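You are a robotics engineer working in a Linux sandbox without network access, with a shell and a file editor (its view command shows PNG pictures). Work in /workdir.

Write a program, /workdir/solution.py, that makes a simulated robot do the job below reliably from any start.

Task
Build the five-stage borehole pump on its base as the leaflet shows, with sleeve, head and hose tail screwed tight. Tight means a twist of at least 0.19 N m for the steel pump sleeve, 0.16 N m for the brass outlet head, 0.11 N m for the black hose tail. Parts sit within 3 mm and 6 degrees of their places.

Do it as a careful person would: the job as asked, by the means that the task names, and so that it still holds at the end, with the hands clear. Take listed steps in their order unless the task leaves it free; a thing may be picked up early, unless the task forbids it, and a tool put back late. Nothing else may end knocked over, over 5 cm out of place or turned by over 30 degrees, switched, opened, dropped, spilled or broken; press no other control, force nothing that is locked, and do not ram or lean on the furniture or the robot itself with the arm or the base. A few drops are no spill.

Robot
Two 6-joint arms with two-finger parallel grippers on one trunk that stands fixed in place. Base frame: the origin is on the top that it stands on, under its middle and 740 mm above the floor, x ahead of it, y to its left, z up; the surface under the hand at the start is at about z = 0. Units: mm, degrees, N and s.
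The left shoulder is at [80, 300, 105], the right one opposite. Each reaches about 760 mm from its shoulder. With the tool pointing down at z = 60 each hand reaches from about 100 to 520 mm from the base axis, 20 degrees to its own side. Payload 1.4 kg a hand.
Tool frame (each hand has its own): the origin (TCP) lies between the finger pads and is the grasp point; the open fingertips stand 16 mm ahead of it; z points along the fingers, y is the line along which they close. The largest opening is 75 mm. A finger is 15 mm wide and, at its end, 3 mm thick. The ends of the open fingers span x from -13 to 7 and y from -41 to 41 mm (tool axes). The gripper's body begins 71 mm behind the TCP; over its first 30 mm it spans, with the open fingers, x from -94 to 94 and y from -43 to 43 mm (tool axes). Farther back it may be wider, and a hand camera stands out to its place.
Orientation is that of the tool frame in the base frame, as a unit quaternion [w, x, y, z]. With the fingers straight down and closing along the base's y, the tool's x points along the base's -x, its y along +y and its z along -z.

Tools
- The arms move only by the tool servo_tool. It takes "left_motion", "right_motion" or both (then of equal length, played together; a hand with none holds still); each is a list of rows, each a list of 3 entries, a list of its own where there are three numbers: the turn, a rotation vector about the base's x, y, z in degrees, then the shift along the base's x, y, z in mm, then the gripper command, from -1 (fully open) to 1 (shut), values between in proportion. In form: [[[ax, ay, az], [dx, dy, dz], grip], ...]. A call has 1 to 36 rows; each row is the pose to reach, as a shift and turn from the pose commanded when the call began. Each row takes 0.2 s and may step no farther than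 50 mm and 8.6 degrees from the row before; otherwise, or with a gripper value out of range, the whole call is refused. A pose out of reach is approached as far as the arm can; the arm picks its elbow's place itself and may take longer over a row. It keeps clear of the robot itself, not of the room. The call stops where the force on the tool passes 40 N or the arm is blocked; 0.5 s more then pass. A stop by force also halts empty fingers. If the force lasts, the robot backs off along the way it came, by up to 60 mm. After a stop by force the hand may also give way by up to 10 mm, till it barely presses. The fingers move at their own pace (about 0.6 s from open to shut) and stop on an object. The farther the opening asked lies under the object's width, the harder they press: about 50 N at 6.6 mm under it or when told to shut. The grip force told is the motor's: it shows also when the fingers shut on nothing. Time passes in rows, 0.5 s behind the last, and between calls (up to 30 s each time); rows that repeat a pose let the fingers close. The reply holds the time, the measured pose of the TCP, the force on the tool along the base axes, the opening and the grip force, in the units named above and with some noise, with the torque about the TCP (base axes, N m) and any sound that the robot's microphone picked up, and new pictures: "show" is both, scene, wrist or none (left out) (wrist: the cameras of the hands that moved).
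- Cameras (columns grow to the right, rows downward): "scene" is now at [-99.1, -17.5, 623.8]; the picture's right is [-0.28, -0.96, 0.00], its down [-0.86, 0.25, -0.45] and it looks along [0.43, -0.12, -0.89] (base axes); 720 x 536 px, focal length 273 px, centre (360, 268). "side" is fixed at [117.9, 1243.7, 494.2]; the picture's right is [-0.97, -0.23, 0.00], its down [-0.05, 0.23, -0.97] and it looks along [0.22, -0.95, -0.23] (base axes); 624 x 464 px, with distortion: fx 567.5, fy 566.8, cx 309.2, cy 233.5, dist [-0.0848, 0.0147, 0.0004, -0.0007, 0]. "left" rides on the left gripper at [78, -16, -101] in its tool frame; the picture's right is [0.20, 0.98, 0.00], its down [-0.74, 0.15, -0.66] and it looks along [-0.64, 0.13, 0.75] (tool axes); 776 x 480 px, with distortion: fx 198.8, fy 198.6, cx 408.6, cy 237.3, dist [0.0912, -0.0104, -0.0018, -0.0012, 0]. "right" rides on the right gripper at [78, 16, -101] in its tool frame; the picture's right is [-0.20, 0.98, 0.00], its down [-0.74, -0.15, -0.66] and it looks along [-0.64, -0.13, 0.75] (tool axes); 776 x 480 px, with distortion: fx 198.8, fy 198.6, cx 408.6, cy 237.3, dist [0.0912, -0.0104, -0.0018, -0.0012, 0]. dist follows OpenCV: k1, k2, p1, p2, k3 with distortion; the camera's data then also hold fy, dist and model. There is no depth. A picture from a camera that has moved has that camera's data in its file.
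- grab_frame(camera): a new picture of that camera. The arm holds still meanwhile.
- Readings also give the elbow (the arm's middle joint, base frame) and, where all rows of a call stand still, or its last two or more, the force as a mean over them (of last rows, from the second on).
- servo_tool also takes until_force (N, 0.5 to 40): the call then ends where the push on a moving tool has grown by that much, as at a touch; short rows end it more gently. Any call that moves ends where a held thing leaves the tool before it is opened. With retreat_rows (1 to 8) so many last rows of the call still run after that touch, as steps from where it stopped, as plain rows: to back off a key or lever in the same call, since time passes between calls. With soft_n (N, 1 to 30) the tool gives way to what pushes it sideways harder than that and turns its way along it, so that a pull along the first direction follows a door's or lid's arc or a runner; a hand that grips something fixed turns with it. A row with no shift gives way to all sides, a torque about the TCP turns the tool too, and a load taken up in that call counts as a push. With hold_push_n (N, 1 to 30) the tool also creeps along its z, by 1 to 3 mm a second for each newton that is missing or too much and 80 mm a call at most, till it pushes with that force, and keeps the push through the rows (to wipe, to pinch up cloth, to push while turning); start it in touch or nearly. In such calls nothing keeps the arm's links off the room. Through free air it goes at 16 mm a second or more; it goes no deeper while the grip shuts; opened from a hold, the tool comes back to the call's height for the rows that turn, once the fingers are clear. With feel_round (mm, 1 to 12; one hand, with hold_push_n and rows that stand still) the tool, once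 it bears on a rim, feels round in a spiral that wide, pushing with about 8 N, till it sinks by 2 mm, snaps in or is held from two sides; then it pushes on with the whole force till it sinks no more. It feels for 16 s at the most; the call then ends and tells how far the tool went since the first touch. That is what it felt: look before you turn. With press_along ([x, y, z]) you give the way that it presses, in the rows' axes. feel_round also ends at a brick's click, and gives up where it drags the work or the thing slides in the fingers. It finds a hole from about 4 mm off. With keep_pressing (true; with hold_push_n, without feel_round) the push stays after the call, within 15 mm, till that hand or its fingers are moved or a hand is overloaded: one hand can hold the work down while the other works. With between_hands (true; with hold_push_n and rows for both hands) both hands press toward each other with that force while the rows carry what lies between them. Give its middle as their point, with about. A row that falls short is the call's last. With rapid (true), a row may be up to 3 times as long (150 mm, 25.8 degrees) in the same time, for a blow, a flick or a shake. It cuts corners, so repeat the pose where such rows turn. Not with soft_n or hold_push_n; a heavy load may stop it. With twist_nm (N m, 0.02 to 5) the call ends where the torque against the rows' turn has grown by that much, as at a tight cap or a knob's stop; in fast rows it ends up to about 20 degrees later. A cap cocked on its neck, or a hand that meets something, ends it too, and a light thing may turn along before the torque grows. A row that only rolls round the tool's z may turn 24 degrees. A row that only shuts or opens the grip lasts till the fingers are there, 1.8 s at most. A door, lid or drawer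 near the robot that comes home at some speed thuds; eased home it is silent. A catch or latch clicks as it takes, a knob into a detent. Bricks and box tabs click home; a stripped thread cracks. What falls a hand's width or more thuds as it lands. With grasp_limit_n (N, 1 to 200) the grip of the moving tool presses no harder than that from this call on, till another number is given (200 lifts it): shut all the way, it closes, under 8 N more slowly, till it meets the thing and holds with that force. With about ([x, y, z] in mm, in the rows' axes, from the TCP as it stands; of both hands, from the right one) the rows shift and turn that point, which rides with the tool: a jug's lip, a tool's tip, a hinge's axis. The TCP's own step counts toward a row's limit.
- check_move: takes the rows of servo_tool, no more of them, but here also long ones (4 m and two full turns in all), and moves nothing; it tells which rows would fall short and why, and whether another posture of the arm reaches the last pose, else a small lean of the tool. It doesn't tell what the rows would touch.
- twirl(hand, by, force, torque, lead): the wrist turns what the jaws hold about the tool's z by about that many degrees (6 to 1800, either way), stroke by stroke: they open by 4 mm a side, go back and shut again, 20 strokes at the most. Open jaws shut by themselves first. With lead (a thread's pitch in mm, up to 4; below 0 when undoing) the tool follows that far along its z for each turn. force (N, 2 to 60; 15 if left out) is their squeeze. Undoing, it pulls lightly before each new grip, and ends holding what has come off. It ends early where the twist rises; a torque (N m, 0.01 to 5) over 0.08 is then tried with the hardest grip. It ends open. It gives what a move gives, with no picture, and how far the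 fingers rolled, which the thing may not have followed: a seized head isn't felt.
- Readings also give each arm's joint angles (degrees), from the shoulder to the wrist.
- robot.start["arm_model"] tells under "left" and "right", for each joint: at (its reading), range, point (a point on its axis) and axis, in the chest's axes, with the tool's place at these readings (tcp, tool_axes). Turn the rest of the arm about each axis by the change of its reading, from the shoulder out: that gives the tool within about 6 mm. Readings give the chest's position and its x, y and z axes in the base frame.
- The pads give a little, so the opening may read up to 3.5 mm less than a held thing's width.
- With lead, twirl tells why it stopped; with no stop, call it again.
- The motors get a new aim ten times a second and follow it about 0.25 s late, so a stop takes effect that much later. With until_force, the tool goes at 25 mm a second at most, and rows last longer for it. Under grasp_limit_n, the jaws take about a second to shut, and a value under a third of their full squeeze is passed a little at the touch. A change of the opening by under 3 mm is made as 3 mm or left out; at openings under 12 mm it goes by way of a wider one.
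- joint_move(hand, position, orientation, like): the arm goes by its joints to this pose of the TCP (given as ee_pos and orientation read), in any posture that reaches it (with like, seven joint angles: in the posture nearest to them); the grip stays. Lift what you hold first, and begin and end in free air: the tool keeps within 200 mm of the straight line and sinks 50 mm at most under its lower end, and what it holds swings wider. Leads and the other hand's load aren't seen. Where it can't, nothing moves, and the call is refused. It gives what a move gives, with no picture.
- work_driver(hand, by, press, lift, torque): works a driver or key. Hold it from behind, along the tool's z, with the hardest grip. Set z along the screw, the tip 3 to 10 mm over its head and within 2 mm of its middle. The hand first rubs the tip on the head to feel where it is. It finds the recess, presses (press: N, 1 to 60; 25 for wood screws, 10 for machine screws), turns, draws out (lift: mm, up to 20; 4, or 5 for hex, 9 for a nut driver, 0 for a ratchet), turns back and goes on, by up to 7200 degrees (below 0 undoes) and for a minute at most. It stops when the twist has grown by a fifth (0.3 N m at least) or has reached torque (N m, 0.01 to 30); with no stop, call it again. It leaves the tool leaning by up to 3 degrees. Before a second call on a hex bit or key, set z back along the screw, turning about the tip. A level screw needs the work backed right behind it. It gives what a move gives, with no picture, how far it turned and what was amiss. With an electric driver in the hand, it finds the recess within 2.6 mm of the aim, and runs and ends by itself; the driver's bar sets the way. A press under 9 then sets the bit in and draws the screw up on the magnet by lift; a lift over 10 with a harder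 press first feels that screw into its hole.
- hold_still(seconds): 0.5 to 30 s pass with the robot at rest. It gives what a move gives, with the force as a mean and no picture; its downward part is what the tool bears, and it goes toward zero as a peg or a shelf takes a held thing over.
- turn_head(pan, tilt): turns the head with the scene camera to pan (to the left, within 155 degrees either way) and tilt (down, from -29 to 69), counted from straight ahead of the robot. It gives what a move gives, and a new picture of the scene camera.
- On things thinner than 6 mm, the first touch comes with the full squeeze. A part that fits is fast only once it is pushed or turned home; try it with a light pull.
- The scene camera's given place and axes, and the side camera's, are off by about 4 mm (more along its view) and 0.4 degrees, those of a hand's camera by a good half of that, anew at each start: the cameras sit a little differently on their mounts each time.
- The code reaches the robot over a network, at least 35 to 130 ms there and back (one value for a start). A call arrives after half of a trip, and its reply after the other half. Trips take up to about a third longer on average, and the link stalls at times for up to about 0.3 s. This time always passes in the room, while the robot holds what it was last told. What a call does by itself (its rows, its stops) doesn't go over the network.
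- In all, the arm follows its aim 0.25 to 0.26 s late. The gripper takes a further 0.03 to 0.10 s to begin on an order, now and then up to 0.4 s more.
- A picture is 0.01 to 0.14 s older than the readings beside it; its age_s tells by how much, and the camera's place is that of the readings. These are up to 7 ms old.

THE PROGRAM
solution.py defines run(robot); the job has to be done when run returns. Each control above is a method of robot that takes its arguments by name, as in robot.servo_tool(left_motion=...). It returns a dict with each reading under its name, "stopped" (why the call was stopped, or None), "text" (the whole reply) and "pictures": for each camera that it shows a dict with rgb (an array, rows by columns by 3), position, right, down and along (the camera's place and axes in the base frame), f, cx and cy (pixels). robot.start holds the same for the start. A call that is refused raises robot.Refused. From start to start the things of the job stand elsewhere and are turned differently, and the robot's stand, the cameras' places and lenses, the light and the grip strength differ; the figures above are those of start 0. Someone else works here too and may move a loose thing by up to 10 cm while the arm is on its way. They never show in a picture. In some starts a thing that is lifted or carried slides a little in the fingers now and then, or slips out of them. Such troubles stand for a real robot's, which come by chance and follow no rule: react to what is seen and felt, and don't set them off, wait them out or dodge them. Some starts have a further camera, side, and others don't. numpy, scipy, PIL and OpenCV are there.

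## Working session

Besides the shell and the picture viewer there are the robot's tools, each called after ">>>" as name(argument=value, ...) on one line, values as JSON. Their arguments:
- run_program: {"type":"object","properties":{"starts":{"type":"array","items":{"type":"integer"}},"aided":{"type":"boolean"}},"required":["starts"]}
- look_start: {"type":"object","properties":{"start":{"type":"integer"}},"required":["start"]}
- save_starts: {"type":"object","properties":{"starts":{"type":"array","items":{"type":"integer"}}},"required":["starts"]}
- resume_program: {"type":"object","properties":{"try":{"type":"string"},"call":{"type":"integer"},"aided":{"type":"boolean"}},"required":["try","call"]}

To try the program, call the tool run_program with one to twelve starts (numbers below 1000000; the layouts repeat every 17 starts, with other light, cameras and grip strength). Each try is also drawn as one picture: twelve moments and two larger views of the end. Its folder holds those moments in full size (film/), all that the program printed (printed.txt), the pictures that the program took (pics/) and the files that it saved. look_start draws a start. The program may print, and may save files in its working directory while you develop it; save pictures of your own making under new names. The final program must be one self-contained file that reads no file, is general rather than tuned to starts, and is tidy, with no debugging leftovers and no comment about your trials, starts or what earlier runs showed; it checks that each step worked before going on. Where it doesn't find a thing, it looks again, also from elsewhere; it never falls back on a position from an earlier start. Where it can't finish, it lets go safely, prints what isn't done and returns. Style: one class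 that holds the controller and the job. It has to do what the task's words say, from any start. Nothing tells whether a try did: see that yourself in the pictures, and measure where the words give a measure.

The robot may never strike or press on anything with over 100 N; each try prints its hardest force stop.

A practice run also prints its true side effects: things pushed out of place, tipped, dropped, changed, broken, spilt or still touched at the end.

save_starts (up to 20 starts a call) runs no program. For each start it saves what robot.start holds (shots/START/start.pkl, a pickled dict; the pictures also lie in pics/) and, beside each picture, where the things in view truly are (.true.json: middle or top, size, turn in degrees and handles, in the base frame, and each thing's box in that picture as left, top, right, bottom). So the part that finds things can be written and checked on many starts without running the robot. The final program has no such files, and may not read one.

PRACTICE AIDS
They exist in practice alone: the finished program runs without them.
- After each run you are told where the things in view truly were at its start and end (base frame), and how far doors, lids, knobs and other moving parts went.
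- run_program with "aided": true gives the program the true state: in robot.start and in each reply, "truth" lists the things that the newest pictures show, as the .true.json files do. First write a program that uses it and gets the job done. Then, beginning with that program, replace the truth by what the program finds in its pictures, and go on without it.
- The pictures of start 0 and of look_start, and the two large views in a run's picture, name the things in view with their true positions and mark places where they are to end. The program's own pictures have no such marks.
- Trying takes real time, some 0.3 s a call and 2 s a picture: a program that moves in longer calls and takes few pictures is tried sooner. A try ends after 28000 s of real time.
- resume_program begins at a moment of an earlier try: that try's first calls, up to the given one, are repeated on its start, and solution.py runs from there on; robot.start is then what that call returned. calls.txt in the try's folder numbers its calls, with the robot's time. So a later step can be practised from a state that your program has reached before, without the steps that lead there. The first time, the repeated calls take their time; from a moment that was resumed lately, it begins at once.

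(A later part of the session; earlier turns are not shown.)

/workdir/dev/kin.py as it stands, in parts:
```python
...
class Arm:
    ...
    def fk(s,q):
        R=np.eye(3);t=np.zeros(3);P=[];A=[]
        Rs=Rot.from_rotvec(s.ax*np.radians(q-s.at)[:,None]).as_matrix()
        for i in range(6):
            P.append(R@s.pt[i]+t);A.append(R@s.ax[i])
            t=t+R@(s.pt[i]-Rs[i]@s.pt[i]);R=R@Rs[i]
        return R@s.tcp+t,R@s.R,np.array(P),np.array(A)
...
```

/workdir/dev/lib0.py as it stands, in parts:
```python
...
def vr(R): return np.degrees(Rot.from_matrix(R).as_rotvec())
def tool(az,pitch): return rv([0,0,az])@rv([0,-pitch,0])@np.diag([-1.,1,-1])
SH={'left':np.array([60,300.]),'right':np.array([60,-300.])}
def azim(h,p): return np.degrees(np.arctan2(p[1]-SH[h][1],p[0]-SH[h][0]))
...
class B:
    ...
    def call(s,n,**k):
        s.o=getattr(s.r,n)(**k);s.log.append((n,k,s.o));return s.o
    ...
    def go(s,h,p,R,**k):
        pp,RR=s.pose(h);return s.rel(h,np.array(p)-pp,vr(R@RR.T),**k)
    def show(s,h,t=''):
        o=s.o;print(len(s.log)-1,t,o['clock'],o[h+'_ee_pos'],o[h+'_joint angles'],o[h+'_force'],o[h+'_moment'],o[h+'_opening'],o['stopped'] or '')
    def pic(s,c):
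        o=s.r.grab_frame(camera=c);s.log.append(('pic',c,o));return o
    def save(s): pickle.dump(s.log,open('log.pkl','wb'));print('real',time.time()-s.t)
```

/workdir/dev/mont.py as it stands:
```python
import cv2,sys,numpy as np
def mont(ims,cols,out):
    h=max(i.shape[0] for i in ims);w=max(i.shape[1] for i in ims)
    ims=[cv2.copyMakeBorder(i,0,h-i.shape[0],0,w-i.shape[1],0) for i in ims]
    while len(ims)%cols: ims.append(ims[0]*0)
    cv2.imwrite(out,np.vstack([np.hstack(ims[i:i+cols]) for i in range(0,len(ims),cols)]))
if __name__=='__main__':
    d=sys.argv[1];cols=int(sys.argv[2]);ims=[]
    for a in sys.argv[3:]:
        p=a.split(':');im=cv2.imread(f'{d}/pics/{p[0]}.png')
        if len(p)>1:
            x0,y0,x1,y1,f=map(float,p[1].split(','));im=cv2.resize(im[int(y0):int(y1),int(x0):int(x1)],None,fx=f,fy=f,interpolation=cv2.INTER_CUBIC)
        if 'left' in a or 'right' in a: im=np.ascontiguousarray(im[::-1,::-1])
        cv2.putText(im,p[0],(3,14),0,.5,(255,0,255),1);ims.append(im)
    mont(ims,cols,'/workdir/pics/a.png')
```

View /workdir/pics/a.png

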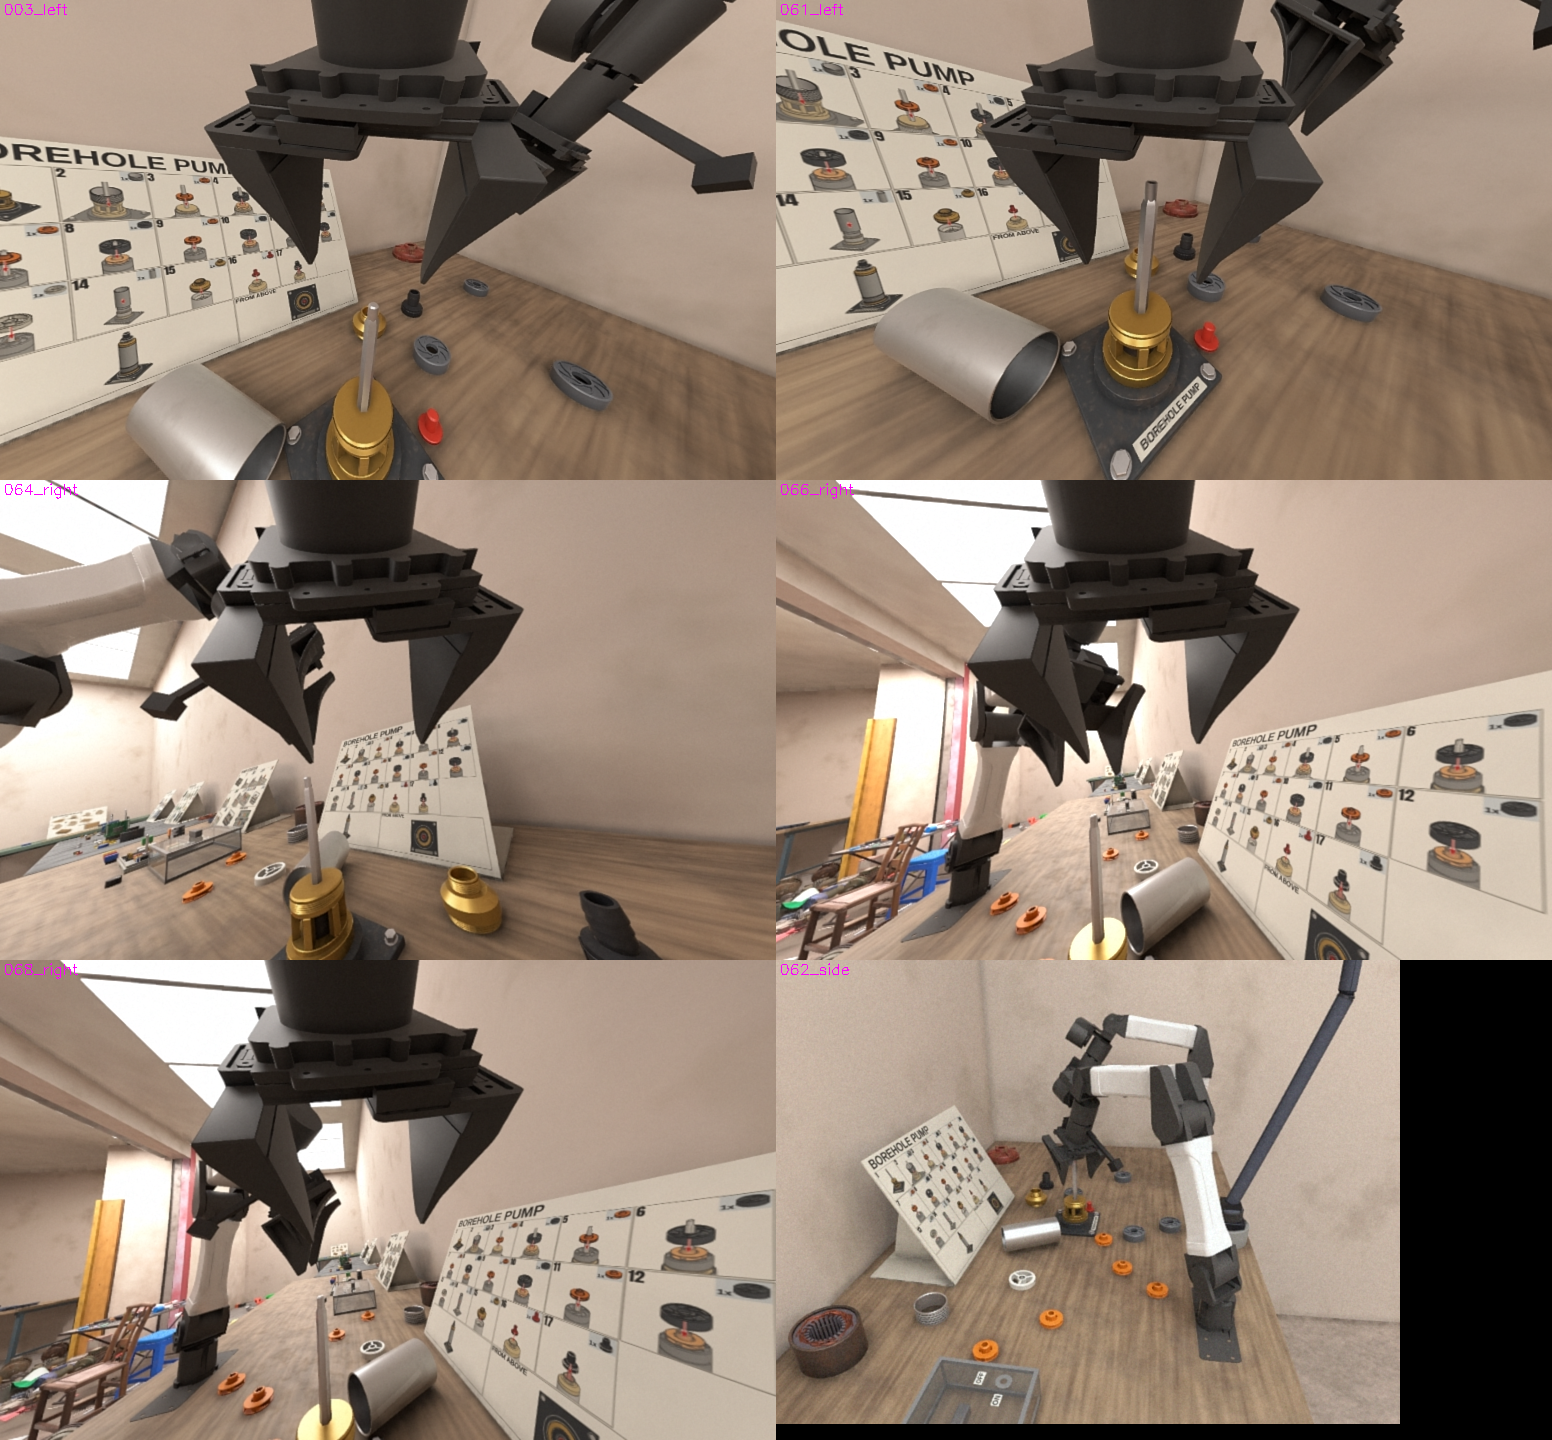

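```bash
cd /workdir; python3 dev/mont.py runs/003_start2 2 061_left:360,140,460,310,4.5 005_left:360,150,460,260,7 074_right:200,50,600,330,2 079_left:150,50,550,330,2
```

```text
(no output)
```

View /workdir/pics/a.png

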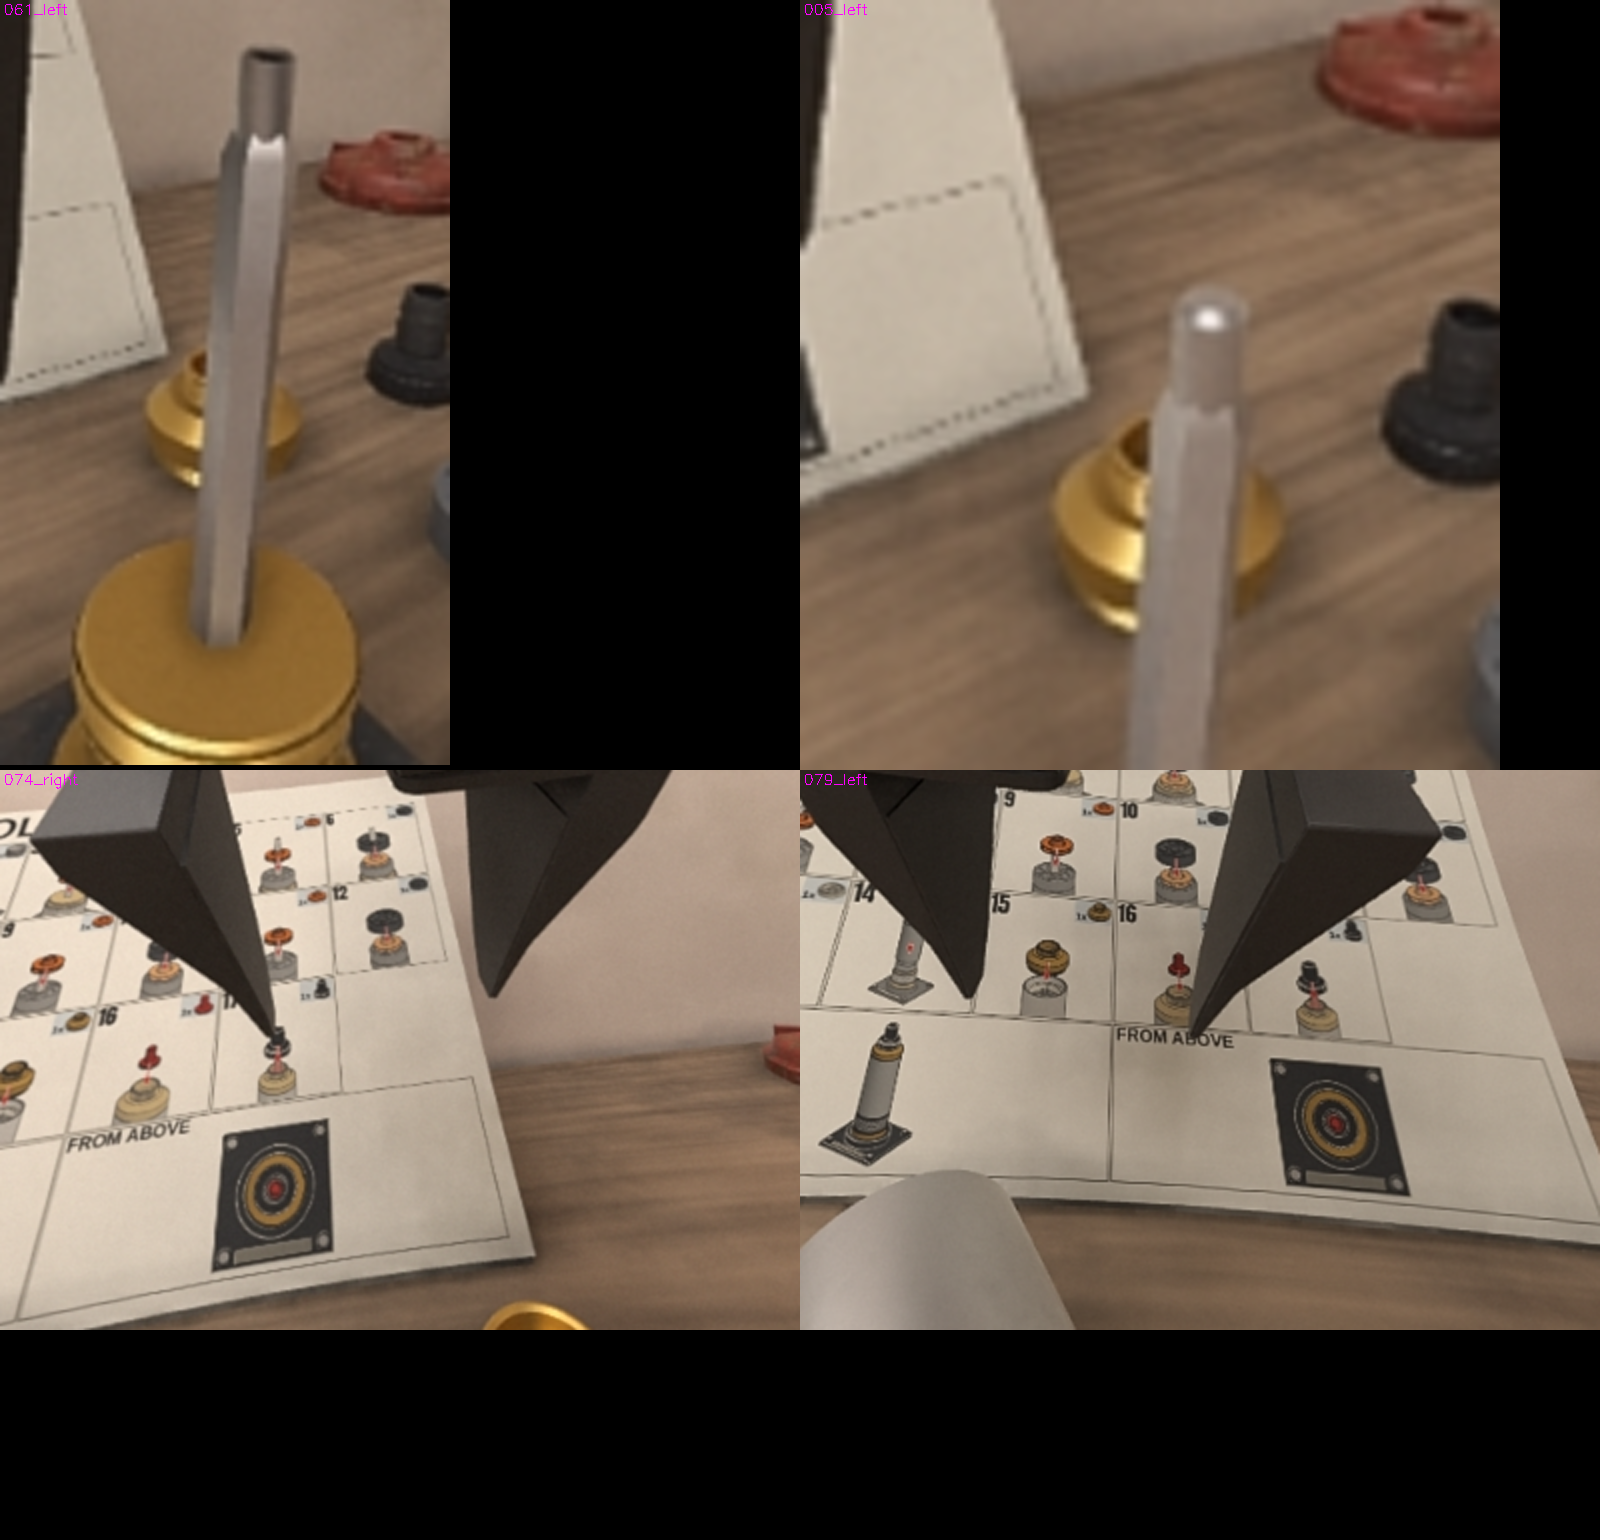

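```bash
cd /workdir
cat > dev/e2.py <<'E'
import sys;sys.path.insert(0,'/workdir/dev')
from kin import Arm
def run(robot):
    b=B(robot)
    try:
        arms={h:Arm(robot.start['arm_model'][h],np.array([0,0,105.])) for h in SH}
        b.go('left',[398,294,230],tool(0,30));b.go('right',[398,-294,230],tool(0,30))
        for h,p in [('left',(355,341,9)),('left',(438,235,6)),('left',(576,360,15)),('right',(269,-322,10)),('right',(492,-233,23)),('right',(498,-126,19))]:
            p=np.array(p,float);az=azim(h,p);u=np.array([np.cos(np.radians(az)),np.sin(np.radians(az)),0])
            b.go(h,p+[0,0,140],tool(az,30))
            b.go(h,p+[0,0,60],tool(az,30),show='wrist');b.show(h)
            b.go(h,p+[0,0,140],tool(az,30))
        b.go('right',[398,-294,230],tool(0,30))
        h='left';b.go(h,[398,294,230],tool(0,30));b.go(h,[490,294,190],tool(0,30));a=arms[h]
        q0=np.delete(b.o[h+'_joint angles'],2);cur=[q0.copy()]
        def jm(qs,tag):
            p0,R0=a.fk(cur[0])[:2];rows=[]
            for q in qs:
                p,R=a.fk(q)[:2];rows.append([vr(R@R0.T).tolist(),(p-p0).tolist(),-1])
            b.call('servo_tool',left_motion=rows);cur[0]=qs[-1].copy()
            out.append((tag,cur[0].copy(),{k:v for k,v in b.o.items() if k.startswith('left')}))
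        out=[]
        for j in range(6):
            st=[.12,.15,.15,.25,.3,.3][j]
            for sg,n in((1,9),(-1,20),(1,11)):
                for i in range(n):
                    q=cur[0].copy();q[j]+=sg*st;jm([q],j)
        for rep in range(6):
            d=np.array([1.5,2,-5,4,2.5,2.5])*(1 if rep<3 else -1)
            jm([q0+d*f for f in(.5,1,1,.66,.33,0)],'cyc')
        for rep in range(4):
            d=np.array([1,1.5,-1.5,2,2,2])*(-1)**rep
            jm([q0+d*f*(-1)**i for i,f in enumerate(np.linspace(1.5,0,12))],'dith')
        pickle.dump(out,open('fr.pkl','wb'))
    finally: b.save()
E
cat dev/lib0.py dev/e2.py > solution.py
```

```text
(no output)
```

>>> run_program(starts=[2], aided=true)

```text
start 2: the program ran to its end; ended at 254 s after 273 calls; force stops 0; side effects: none; picture: runs/004_start2/film.png
truly, at the start (base frame, mm): strainer ring middle [576.0, 360.0, 15.0], turned 161.0 degrees; orange stage impeller middle [291.0, 51.0, 9.0], turned 86.0 degrees; grey diffuser middle [133.0, -34.0, 10.0], turned 129.0 degrees; orange stage impeller middle [239.0, 161.0, 9.0], turned -136.0 degrees; grey diffuser middle [220.0, 22.0, 10.0], turned 4.0 degrees; orange stage impeller middle [447.0, 434.0, 9.0], turned -129.0 degrees; grey diffuser middle [269.0, -322.0, 10.0], turned -27.0 degrees; orange stage impeller middle [165.0, 228.0, 9.0], turned -177.0 degrees; grey diffuser middle [401.0, -176.0, 10.0], turned -44.0 degrees; orange stage impeller middle [355.0, 341.0, 9.0], turned 2.0 degrees; grey diffuser middle [467.0, -441.0, 10.0], turned -140.0 degrees; white bearing spider middle [438.0, 235.0, 6.0], turned -152.0 degrees; red check valve middle [345.0, -99.0, 13.0], turned 158.0 degrees; steel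 pump sleeve middle [456.0, 92.0, 30.0], turned 29.0 degrees; brass outlet head middle [498.0, -126.0, 19.0], turned -112.0 degrees; black hose tail middle [492.0, -233.0, 23.0], turned -129.0 degrees
truly, at the end (base frame, mm): strainer ring middle [576.0, 360.0, 15.0], turned 161.0 degrees; orange stage impeller middle [291.0, 51.0, 9.0], turned 86.0 degrees; grey diffuser middle [133.0, -34.0, 10.0], turned 129.0 degrees; orange stage impeller middle [239.0, 161.0, 9.0], turned -136.0 degrees; grey diffuser middle [220.0, 22.0, 10.0], turned 4.0 degrees; orange stage impeller middle [447.0, 434.0, 9.0], turned -129.0 degrees; grey diffuser middle [269.0, -322.0, 10.0], turned -27.0 degrees; orange stage impeller middle [165.0, 228.0, 9.0], turned -177.0 degrees; grey diffuser middle [401.0, -176.0, 10.0], turned -44.0 degrees; orange stage impeller middle [355.0, 341.0, 9.0], turned 2.0 degrees; grey diffuser middle [467.0, -441.0, 10.0], turned -140.0 degrees; white bearing spider middle [438.0, 235.0, 6.0], turned -152.0 degrees; red check valve middle [345.0, -99.0, 13.0], turned 158.0 degrees; steel pump sleeve middle [456.0, 92.0, 30.0], turned 29.0 degrees; brass outlet head middle [498.0, -126.0, 19.0], turned -112.0 degrees; black hose tail middle [492.0, -233.0, 23.0], turned -129.0 degrees
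4  6.0 [356.5, 341.2, 75.4] [-7.9, -11.9, 0.0, 129.6, 30.6, 90.1, 0.4] [-0.2, -0.3, 0.2] [0.03, 0.0, -0.01] 75.1 
7  10.0 [429.8, 236.5, 72.3] [9.9, 8.4, 0.0, 109.2, 34.9, 90.3, 0.1] [0.0, 0.1, 0.3] [-0.01, 0.02, -0.01] 75.1 
10  14.8 [564.7, 358.9, 60.2] [-6.7, 41.9, 0.0, 62.9, 50.7, 89.8, -0.2] [1.6, 0.9, -0.3] [0.03, 0.04, -0.03] 75.1 
13  19.3 [266.3, -322.3, 73.8] [-5.9, -33.0, 0.0, 141.8, 41.7, 90.4, 0.1] [0.7, 0.2, -0.2] [0.01, 0.01, -0.03] 75.1 
16  24.0 [481.7, -234.6, 87.5] [8.8, 19.1, 0.0, 92.2, 41.6, 90.0, -0.2] [0.2, 0.3, 0.2] [-0.01, 0.02, -0.05] 75.1 
19  27.8 [490.9, -127.3, 85.4] [21.8, 27.3, 0.0, 81.2, 44.0, 89.7, -0.3] [0.4, 0.5, 1.0] [-0.02, 0.03, 0.04] 75.1 
real 164.35915732383728
```

```bash
cd /workdir; ls runs/004_start2/pics | grep png | tr '\n' ' '; cat > dev/t2.py <<'E'
from kin import *
np.set_printoptions(precision=2,suppress=True,linewidth=220)
o=pickle.load(open('/workdir/runs/004_start2/fr.pkl','rb'))
for j in range(6):
    r=[(c[j],np.delete(x['left_joint angles'],2)[j]) for t,c,x in o if t==j];r=np.array(r);r-=r[0,0]
    print(j,' '.join(f'{a:.1f}/{b:.1f}' for a,b in r))
for t,c,x in o:
    if isinstance(t,str): print(t,np.delete(x['left_joint angles'],2)-c,x['left_ee_pos'],x['left_force'])
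E
cd dev; python3 t2.py; cd ..; python3 dev/mont.py runs/004_start2 3 $(ls runs/004_start2/pics | grep png | grep -v 000 | sed 's/.png/:348,110,468,230,4.3/')
```

```text
000_left.png 000_right.png 000_scene.png 000_side.png 004_left.png 008_left.png 012_left.png 016_right.png 019_right.png 023_right.png 0 0.0/-0.0 0.1/0.1 0.2/0.4 0.4/0.4 0.5/0.5 0.6/0.7 0.7/0.8 0.8/0.9 1.0/1.1 0.8/1.1 0.7/1.1 0.6/0.9 0.5/0.8 0.4/0.8 0.2/0.8 0.1/0.7 0.0/0.6 -0.1/0.5 -0.2/0.3 -0.4/0.1 -0.5/-0.1 -0.6/-0.1 -0.7/-0.2 -0.8/-0.2 -1.0/-0.4 -1.1/-0.5 -1.2/-0.7 -1.3/-0.7 -1.4/-0.7 -1.3/-0.7 -1.2/-0.7 -1.1/-0.7 -1.0/-0.6 -0.8/-0.6 -0.7/-0.5 -0.6/-0.4 -0.5/-0.4 -0.4/-0.3 -0.2/-0.2 -0.1/-0.0
1 0.0/0.4 0.1/0.4 0.3/0.4 0.4/0.4 0.6/0.6 0.7/0.6 0.9/0.6 1.0/0.7 1.2/0.9 1.0/0.9 0.9/0.9 0.7/1.1 0.6/1.1 0.4/1.1 0.3/1.1 0.1/1.1 0.0/1.1 -0.1/1.1 -0.3/1.1 -0.4/1.1 -0.6/1.1 -0.7/1.1 -0.9/1.1 -1.0/1.1 -1.2/0.9 -1.3/0.9 -1.5/0.9 -1.6/0.9 -1.8/0.9 -1.6/0.9 -1.5/0.9 -1.3/0.9 -1.2/0.9 -1.0/0.9 -0.9/0.9 -0.7/0.9 -0.6/0.9 -0.4/0.9 -0.3/0.9 -0.1/0.9
2 0.0/-1.8 0.2/-1.7 0.3/-1.8 0.5/-1.5 0.6/-1.3 0.8/-1.2 0.9/-1.2 1.1/-1.0 1.2/-1.0 1.1/-1.0 0.9/-1.0 0.8/-1.0 0.6/-1.0 0.5/-1.0 0.3/-1.0 0.2/-1.0 0.0/-1.0 -0.2/-1.5 -0.3/-1.7 -0.5/-1.7 -0.6/-1.8 -0.8/-1.8 -0.9/-2.0 -1.1/-2.0 -1.2/-2.2 -1.4/-2.3 -1.5/-2.3 -1.7/-2.7 -1.8/-2.7 -1.7/-2.7 -1.5/-2.8 -1.4/-2.8 -1.2/-2.7 -1.1/-2.8 -0.9/-2.7 -0.8/-2.7 -0.6/-2.7 -0.5/-2.5 -0.3/-2.3 -0.2/-2.0
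3 0.0/-0.5 0.2/-0.5 0.5/-0.5 0.8/-0.5 1.0/-0.2 1.2/-0.0 1.5/0.0 1.8/0.0 2.0/0.6 1.8/0.8 1.5/0.8 1.2/0.8 1.0/0.8 0.8/0.8 0.5/0.8 0.2/0.8 0.0/0.8 -0.2/0.2 -0.5/0.0 -0.8/0.0 -1.0/-0.5 -1.2/-0.6 -1.5/-1.1 -1.8/-1.5 -2.0/-1.6 -2.2/-1.8 -2.5/-2.0 -2.8/-2.0 -3.0/-3.0 -2.8/-3.0 -2.5/-3.0 -2.2/-3.0 -2.0/-3.0 -1.8/-3.0 -1.5/-3.0 -1.2/-3.0 -1.0/-2.5 -0.8/-2.4 -0.5/-1.9 -0.2/-1.6
4 0.0/0.1 0.3/0.2 0.6/0.5 0.9/0.6 1.2/1.0 1.5/1.4 1.8/1.8 2.1/1.9 2.4/2.2 2.1/2.3 1.8/2.3 1.5/2.3 1.2/2.2 0.9/2.2 0.6/1.8 0.3/1.7 0.0/1.4 -0.3/1.3 -0.6/1.0 -0.9/0.7 -1.2/0.4 -1.5/0.0 -1.8/-0.1 -2.1/-0.4 -2.4/-0.7 -2.7/-1.0 -3.0/-1.4 -3.3/-1.8 -3.6/-2.1 -3.3/-2.1 -3.0/-2.1 -2.7/-2.0 -2.4/-2.1 -2.1/-1.9 -1.8/-1.9 -1.5/-1.6 -1.2/-1.5 -0.9/-1.1 -0.6/-0.6 -0.3/-0.6
5 0.0/-0.1 0.3/0.0 0.6/0.2 0.9/0.5 1.2/0.8 1.5/1.1 1.8/1.4 2.1/1.7 2.4/2.0 2.1/2.1 1.8/2.1 1.5/2.1 1.2/2.1 0.9/1.9 0.6/1.8 0.3/1.4 0.0/1.1 -0.3/0.8 -0.6/0.6 -0.9/0.2 -1.2/0.0 -1.5/-0.4 -1.8/-0.8 -2.1/-1.0 -2.4/-1.3 -2.7/-1.5 -3.0/-1.8 -3.3/-2.1 -3.6/-2.5 -3.3/-2.6 -3.0/-2.5 -2.7/-2.5 -2.4/-2.5 -2.1/-2.3 -1.8/-2.2 -1.5/-1.8 -1.2/-1.4 -0.9/-1.0 -0.6/-1.0 -0.3/-0.6
cyc [ 0.6  2.1 -2.7  0.9  1.5  1.2] [476.8, 292.0, 182.4] [2.3, 0.2, 0.9]
cyc [ 0.5  2.1 -2.5  0.8  1.6  1.2] [477.0, 292.9, 181.5] [1.0, -0.1, 1.2]
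cyc [ 0.6  2.1 -3.   1.1  1.6  1.2] [477.3, 292.0, 183.7] [1.5, -0.4, 0.7]
cyc [ 0.   0.7 -0.6 -1.9  0.  -0.4] [480.2, 293.3, 183.5] [-1.4, 0.4, -0.6]
cyc [ 0.   0.6 -1.1 -1.6 -0.1 -0.4] [480.5, 292.9, 186.7] [-1.0, 0.6, -1.4]
cyc [ 0.1  0.6 -0.2 -2.   0.  -0.3] [479.3, 292.2, 182.3] [-1.6, 0.3, -1.7]
dith [ 0.4  1.1 -1.8 -0.5  0.9  0.4] [478.7, 292.2, 185.7] [0.3, 0.1, -0.4]
dith [ 0.1  1.1 -1.7 -0.6  0.5  0.2] [478.9, 293.0, 185.5] [-0.4, 0.1, 0.3]
dith [ 0.4  1.1 -1.7 -0.4  1.   0.4] [478.1, 292.7, 184.7] [-1.0, 0.1, 0.0]
dith [ 0.3  1.1 -1.3 -0.6  0.7  0.3] [477.7, 292.6, 183.2] [-0.1, 0.3, -0.1]
```

View /workdir/pics/a.png

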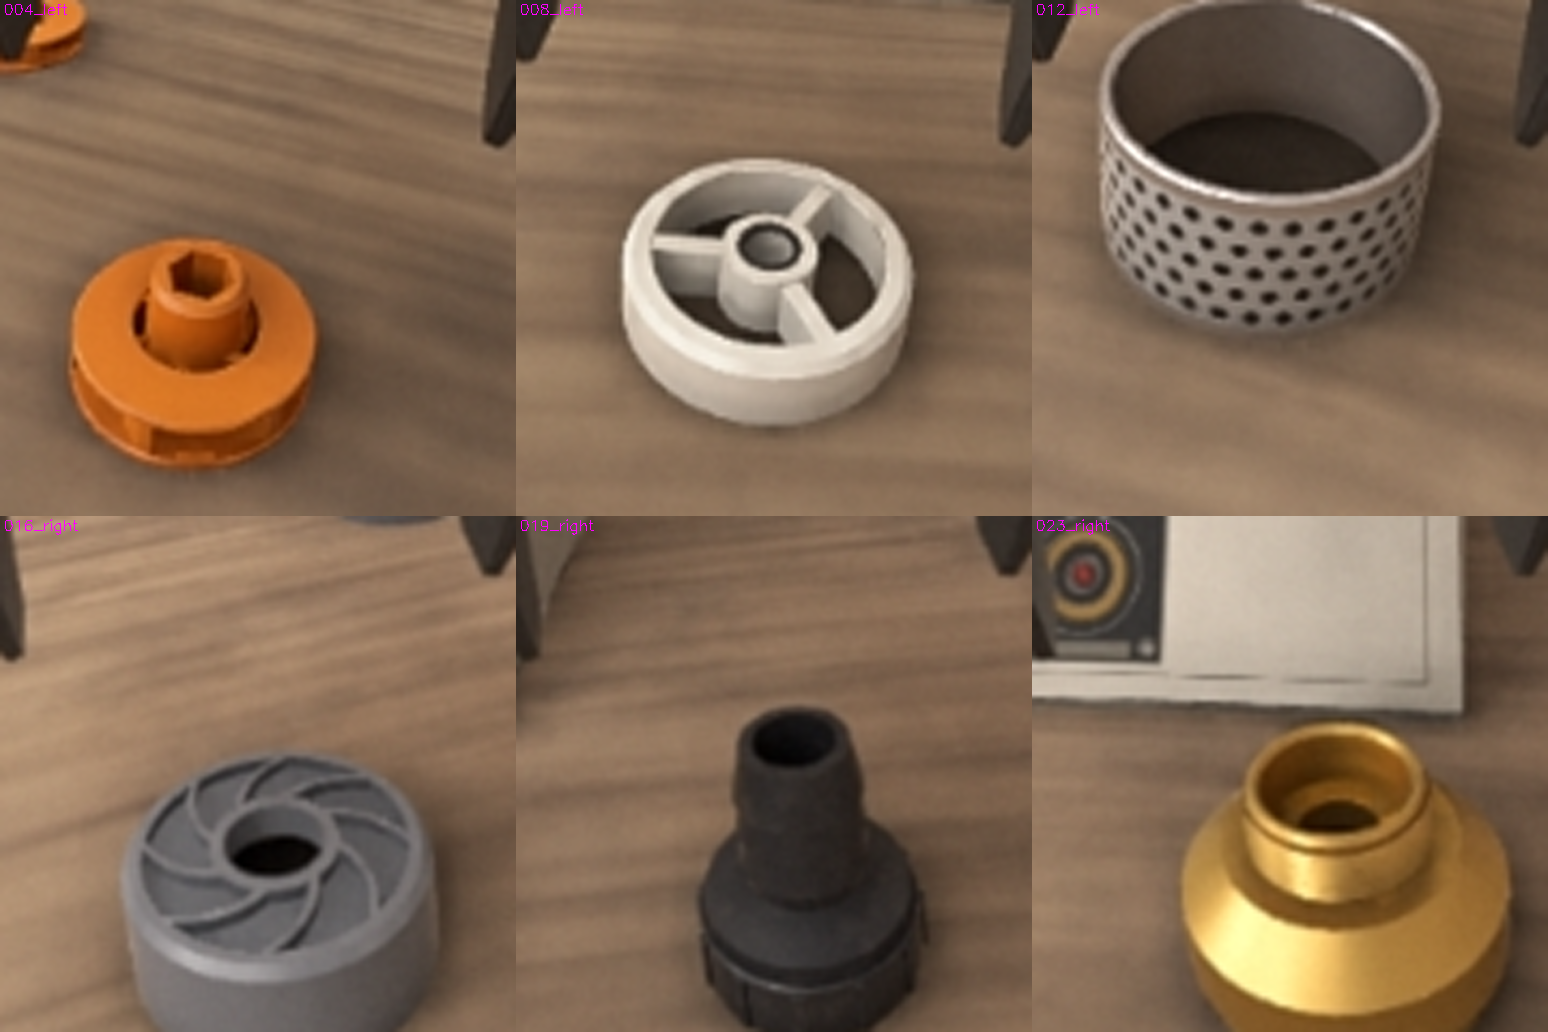

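```bash
cd /workdir
mkdir -p dev/src; cat > dev/vis.py <<'E'
import cv2
import numpy as np
from functools import lru_cache
from types import SimpleNamespace
from scipy.spatial.transform import Rotation

UP = np.array([0.0, 0.0, 1.0])

def unit(v):
    return v / np.maximum(np.linalg.norm(v, axis=-1, keepdims=True), 1e-9)

def rot(degrees):
    return Rotation.from_rotvec(np.radians(degrees)).as_matrix()

def rotvec(matrix):
    return np.degrees(Rotation.from_matrix(matrix[:3, :3]).as_rotvec())

def pose(place=(0, 0, 0), axes=np.eye(3)):
    frame = np.eye(4)
    frame[:3, :3], frame[:3, 3] = axes, place
    return frame

inv = np.linalg.inv

def apply(frame, points):
    return np.asarray(points) @ frame[:3, :3].T + frame[:3, 3]

def nudged(frame, step):
    return pose(frame[:3, 3] + step[:3], rot(step[3:]) @ frame[:3, :3])

def make_view(picture):
    axes = np.array([picture["right"], picture["down"], picture["along"]], float).T
    rgb = np.asarray(picture["rgb"], np.float32)
    dist = picture.get("dist")
    return SimpleNamespace(rgb=rgb, frame=pose(picture["position"], Rotation.from_matrix(axes).as_matrix()),
        focal=np.array([picture["f"], picture.get("fy", picture["f"])]), centre=np.array([picture["cx"], picture["cy"]]) + OFF,
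        dist=np.zeros(5) if dist is None else np.array(dist, float), hidden=np.zeros(rgb.shape[:2], np.uint8))
OFF = 0.0

def project(view, points):
    local = (np.asarray(points, float) - view.frame[:3, 3]) @ view.frame[:3, :3]
    depth = np.maximum(local[..., 2], 1.0)
    x, y = local[..., 0] / depth, local[..., 1] / depth
    k1, k2, p1, p2, k3 = view.dist
    r2 = np.minimum(x * x + y * y, 6.0)
    gain = 1 + r2 * (k1 + r2 * (k2 + r2 * k3))
    skew = np.clip(2 * (p1 * y + p2 * x), -.05, .05)
    return np.stack([x * (gain + skew) + p2 * r2, y * (gain + skew) + p1 * r2], -1) * view.focal + view.centre

def rays(view, pixels):
    matrix = np.array([[view.focal[0], 0, view.centre[0]], [0, view.focal[1], view.centre[1]], [0, 0, 1]])
    flat = cv2.undistortPointsIter(np.asarray(pixels, float).reshape(-1, 1, 2), matrix, view.dist, None, None, (cv2.TERM_CRITERIA_COUNT, 20, 0))[:, 0]
    return (np.c_[flat, np.ones(len(flat))] @ view.frame[:3, :3].T).reshape(np.shape(pixels)[:-1] + (3,))

def on_level(view, pixels, height):
    ray = rays(view, pixels)
    return view.frame[:3, 3] + ray * (height - view.frame[2, 3]) / np.minimum(ray[..., 2:], -1e-3)

def sample(image, pixels):
    flat = np.asarray(pixels, np.float32).reshape(len(pixels), -1, 2)
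    values = cv2.remap(image, flat, None, cv2.INTER_CUBIC, borderMode=cv2.BORDER_REPLICATE)
    return values.reshape(np.shape(pixels)[:-1] + image.shape[2:])
E
cat > dev/t3.py <<'E'
# pinhole-rectified zooms with a mm grid, for reading off profiles
from vis import *
import pickle
from mont import mont
from scipy.optimize import least_squares
np.set_printoptions(precision=2,suppress=True,linewidth=200)
L=pickle.load(open('/workdir/runs/004_start2/log.pkl','rb'))
for n,k,o in L[:6]:
    if o.get('pictures'): print(list(o['pictures']),[t for t in o['truth'] if 'box' in t][:2], {k:v for k,v in list(o['pictures'].values())[0].items() if k!='rgb'})
import json
for s in range(17):
  d=pickle.load(open(f'/workdir/shots/{s}/start.pkl','rb'))
  out=[]
  for c in ('left','right','scene'):
    v=make_view(d['pictures'][c]);th=[t for t in json.load(open(f'/workdir/shots/{s}/pics/000_{c}.true.json'))['things'] if 'box' in t and t['tilt']==0 and min(t['box'])>2 and t['box'][2]<770 and ('diff' in t['name'] or 'imp' in t['name'] or 'spid' in t['name'] or 'strain' in t['name'])]
    if len(th)<3: out.append('-');continue
    F=v.frame.copy();a=np.linspace(0,6.283,40)
    def res(x):
        v.frame=nudged(F,x);r=[]
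        for t in th:
            R=t['size'][1]/2;H=t['size'][2];rz=[(R,0),(R,H)] if 'imp' not in t['name'] else [(R,0),(R,8),(8,19)]
            P=np.vstack([np.c_[t['centre'][0]+r_*np.cos(a),t['centre'][1]+r_*np.sin(a),a*0+z] for r_,z in rz]);u=project(v,P)
            r+=list(np.r_[u.min(0),u.max(0)]-t['box'])
        return np.r_[r,x[:3]/20,x[3:]/5]
    r=least_squares(res,np.zeros(6),loss='soft_l1');r=least_squares(res,r.x,loss='cauchy');out.append(f'{np.round(r.x,1)} {len(th)}')
  print(s,*out)
E
cd dev; python3 t3.py
```

```text
['scene', 'right', 'left', 'side'] [] {'position': array([-87.7,  -1.9, 633.1]), 'right': array([-0.03, -1.  ,  0.  ]), 'down': array([-0.82,  0.02, -0.57]), 'along': array([ 0.57, -0.02, -0.82]), 'f': 359.7, 'cx': 360.0, 'cy': 268.0, 'age_s': 0.048}
['left'] [] {'position': array([241.1, 308.2, 119.9]), 'right': array([-0.31,  0.94, -0.11]), 'down': array([0.26, 0.2 , 0.95]), 'along': array([ 0.92,  0.27, -0.3 ]), 'f': 198.8, 'cx': 408.6, 'cy': 237.3, 'fy': 198.6, 'dist': array([ 0.09, -0.01, -0.  , -0.  ,  0.  ]), 'model': 'radial', 'age_s': 0.053}
0 [-7.2 -1.9 -9.9 -1.  -3.5  2.5] 4 [ 0.2 -3.3  1.1 -2.3  0.6  6. ] 5 [ 2.4 -2.1  0.7 -0.1  0.4  0.1] 11
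1 [-0.5 -5.9 -7.2  2.6 -1.7 -0.2] 6 - [-4.8 -1.5 -6.7 -0.3  0.1  0. ] 12
2 [ 2.3  3.9  2.5 -1.   2.3 -1.5] 4 - [-0.9 -1.   1.3  0.1 -0.4 -0.1] 12
3 [-1.7  3.4 -4.   0.3 -1.8 -0.9] 5 [-1.5 -1.3 -0.3  0.5  0.4 -0.3] 4 [-2.1 -1.1  4.3 -0.1  0.1  0.2] 12
4 [-6.7 -4.6 -3.8  1.9 -1.3  0.1] 3 [-1.3  2.6  1.3 -0.2  0.4  0.1] 3 [-6.7 -1.6  2.2  0.3 -0.1  0.1] 12
5 [-1.3 -2.  -1.1  2.9  2.2 -1.9] 3 [-14.2  -1.   -6.6   1.   -5.8  -0.3] 3 [-4.7  4.4 -6.7 -0.2 -0.3 -0.1] 12
6 [-9.2  2.9 -4.9  0.8 -3.2 -2.8] 5 [-2.4 -2.   1.5 -1.  -1.   1.2] 4 [ 6.7  1.2 -2.3  0.1  0.2  0.3] 11
7 [-5.5  6.4  1.9 -0.7 -0.2 -2.5] 4 - [ 2.4  7.9 -1.8  0.1 -0.   0.3] 12
8 [-10.4   1.   -4.5  -0.7  -1.6   0.7] 3 - [-2.8  2.1 -0.   0.1 -0.1  0.1] 12
9 [-4.3  6.4 -3.9 -1.5 -1.3 -3.3] 6 [ 2.6  5.1 -2.2 -1.  -0.2 -0.9] 4 [-1.2  3.  -0.2 -0.2  0.4  0.2] 12
10 [-3.4  3.8 -4.  -1.6 -3.6 -2.1] 5 - [-4.2  1.5 -7.6 -0.3 -0.1  0. ] 12
11 [-13.4  -8.3 -11.3   0.6  -4.2   2.2] 3 [ 0.5  2.5 -4.7 -1.2 -0.9  0.9] 3 [ 3.4 -2.  -2.9 -0.2  0.5 -0. ] 12
12 [ 2.9 -1.8 -1.9 -1.1 -0.1  0.9] 3 - [-3.8 -2.2  4.8  0.1  0.3  0.2] 11
13 [-0.2  4.7 -2.  -2.5  0.4  1.6] 3 [ 0.4  4.9 -1.6 -2.2  0.5  1.9] 4 [-6.9 -4.9 -1.3  0.2  0.1  0.1] 12
14 [-0.3 -4.   0.   1.2 -0.1  1.5] 4 [-0.8 -0.5  1.7  1.   1.1  0.1] 3 [-5.2  1.3  0.8 -0.4 -0.2 -0. ] 12
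15 - [2.6 1.6 1.7 0.3 1.2 0.1] 5 [-2.1  1.6 -3.9  0.5 -0.1 -0.3] 10
16 - - [ 0.9  0.6 -3.3 -0.1  0.8  0.2] 12
```

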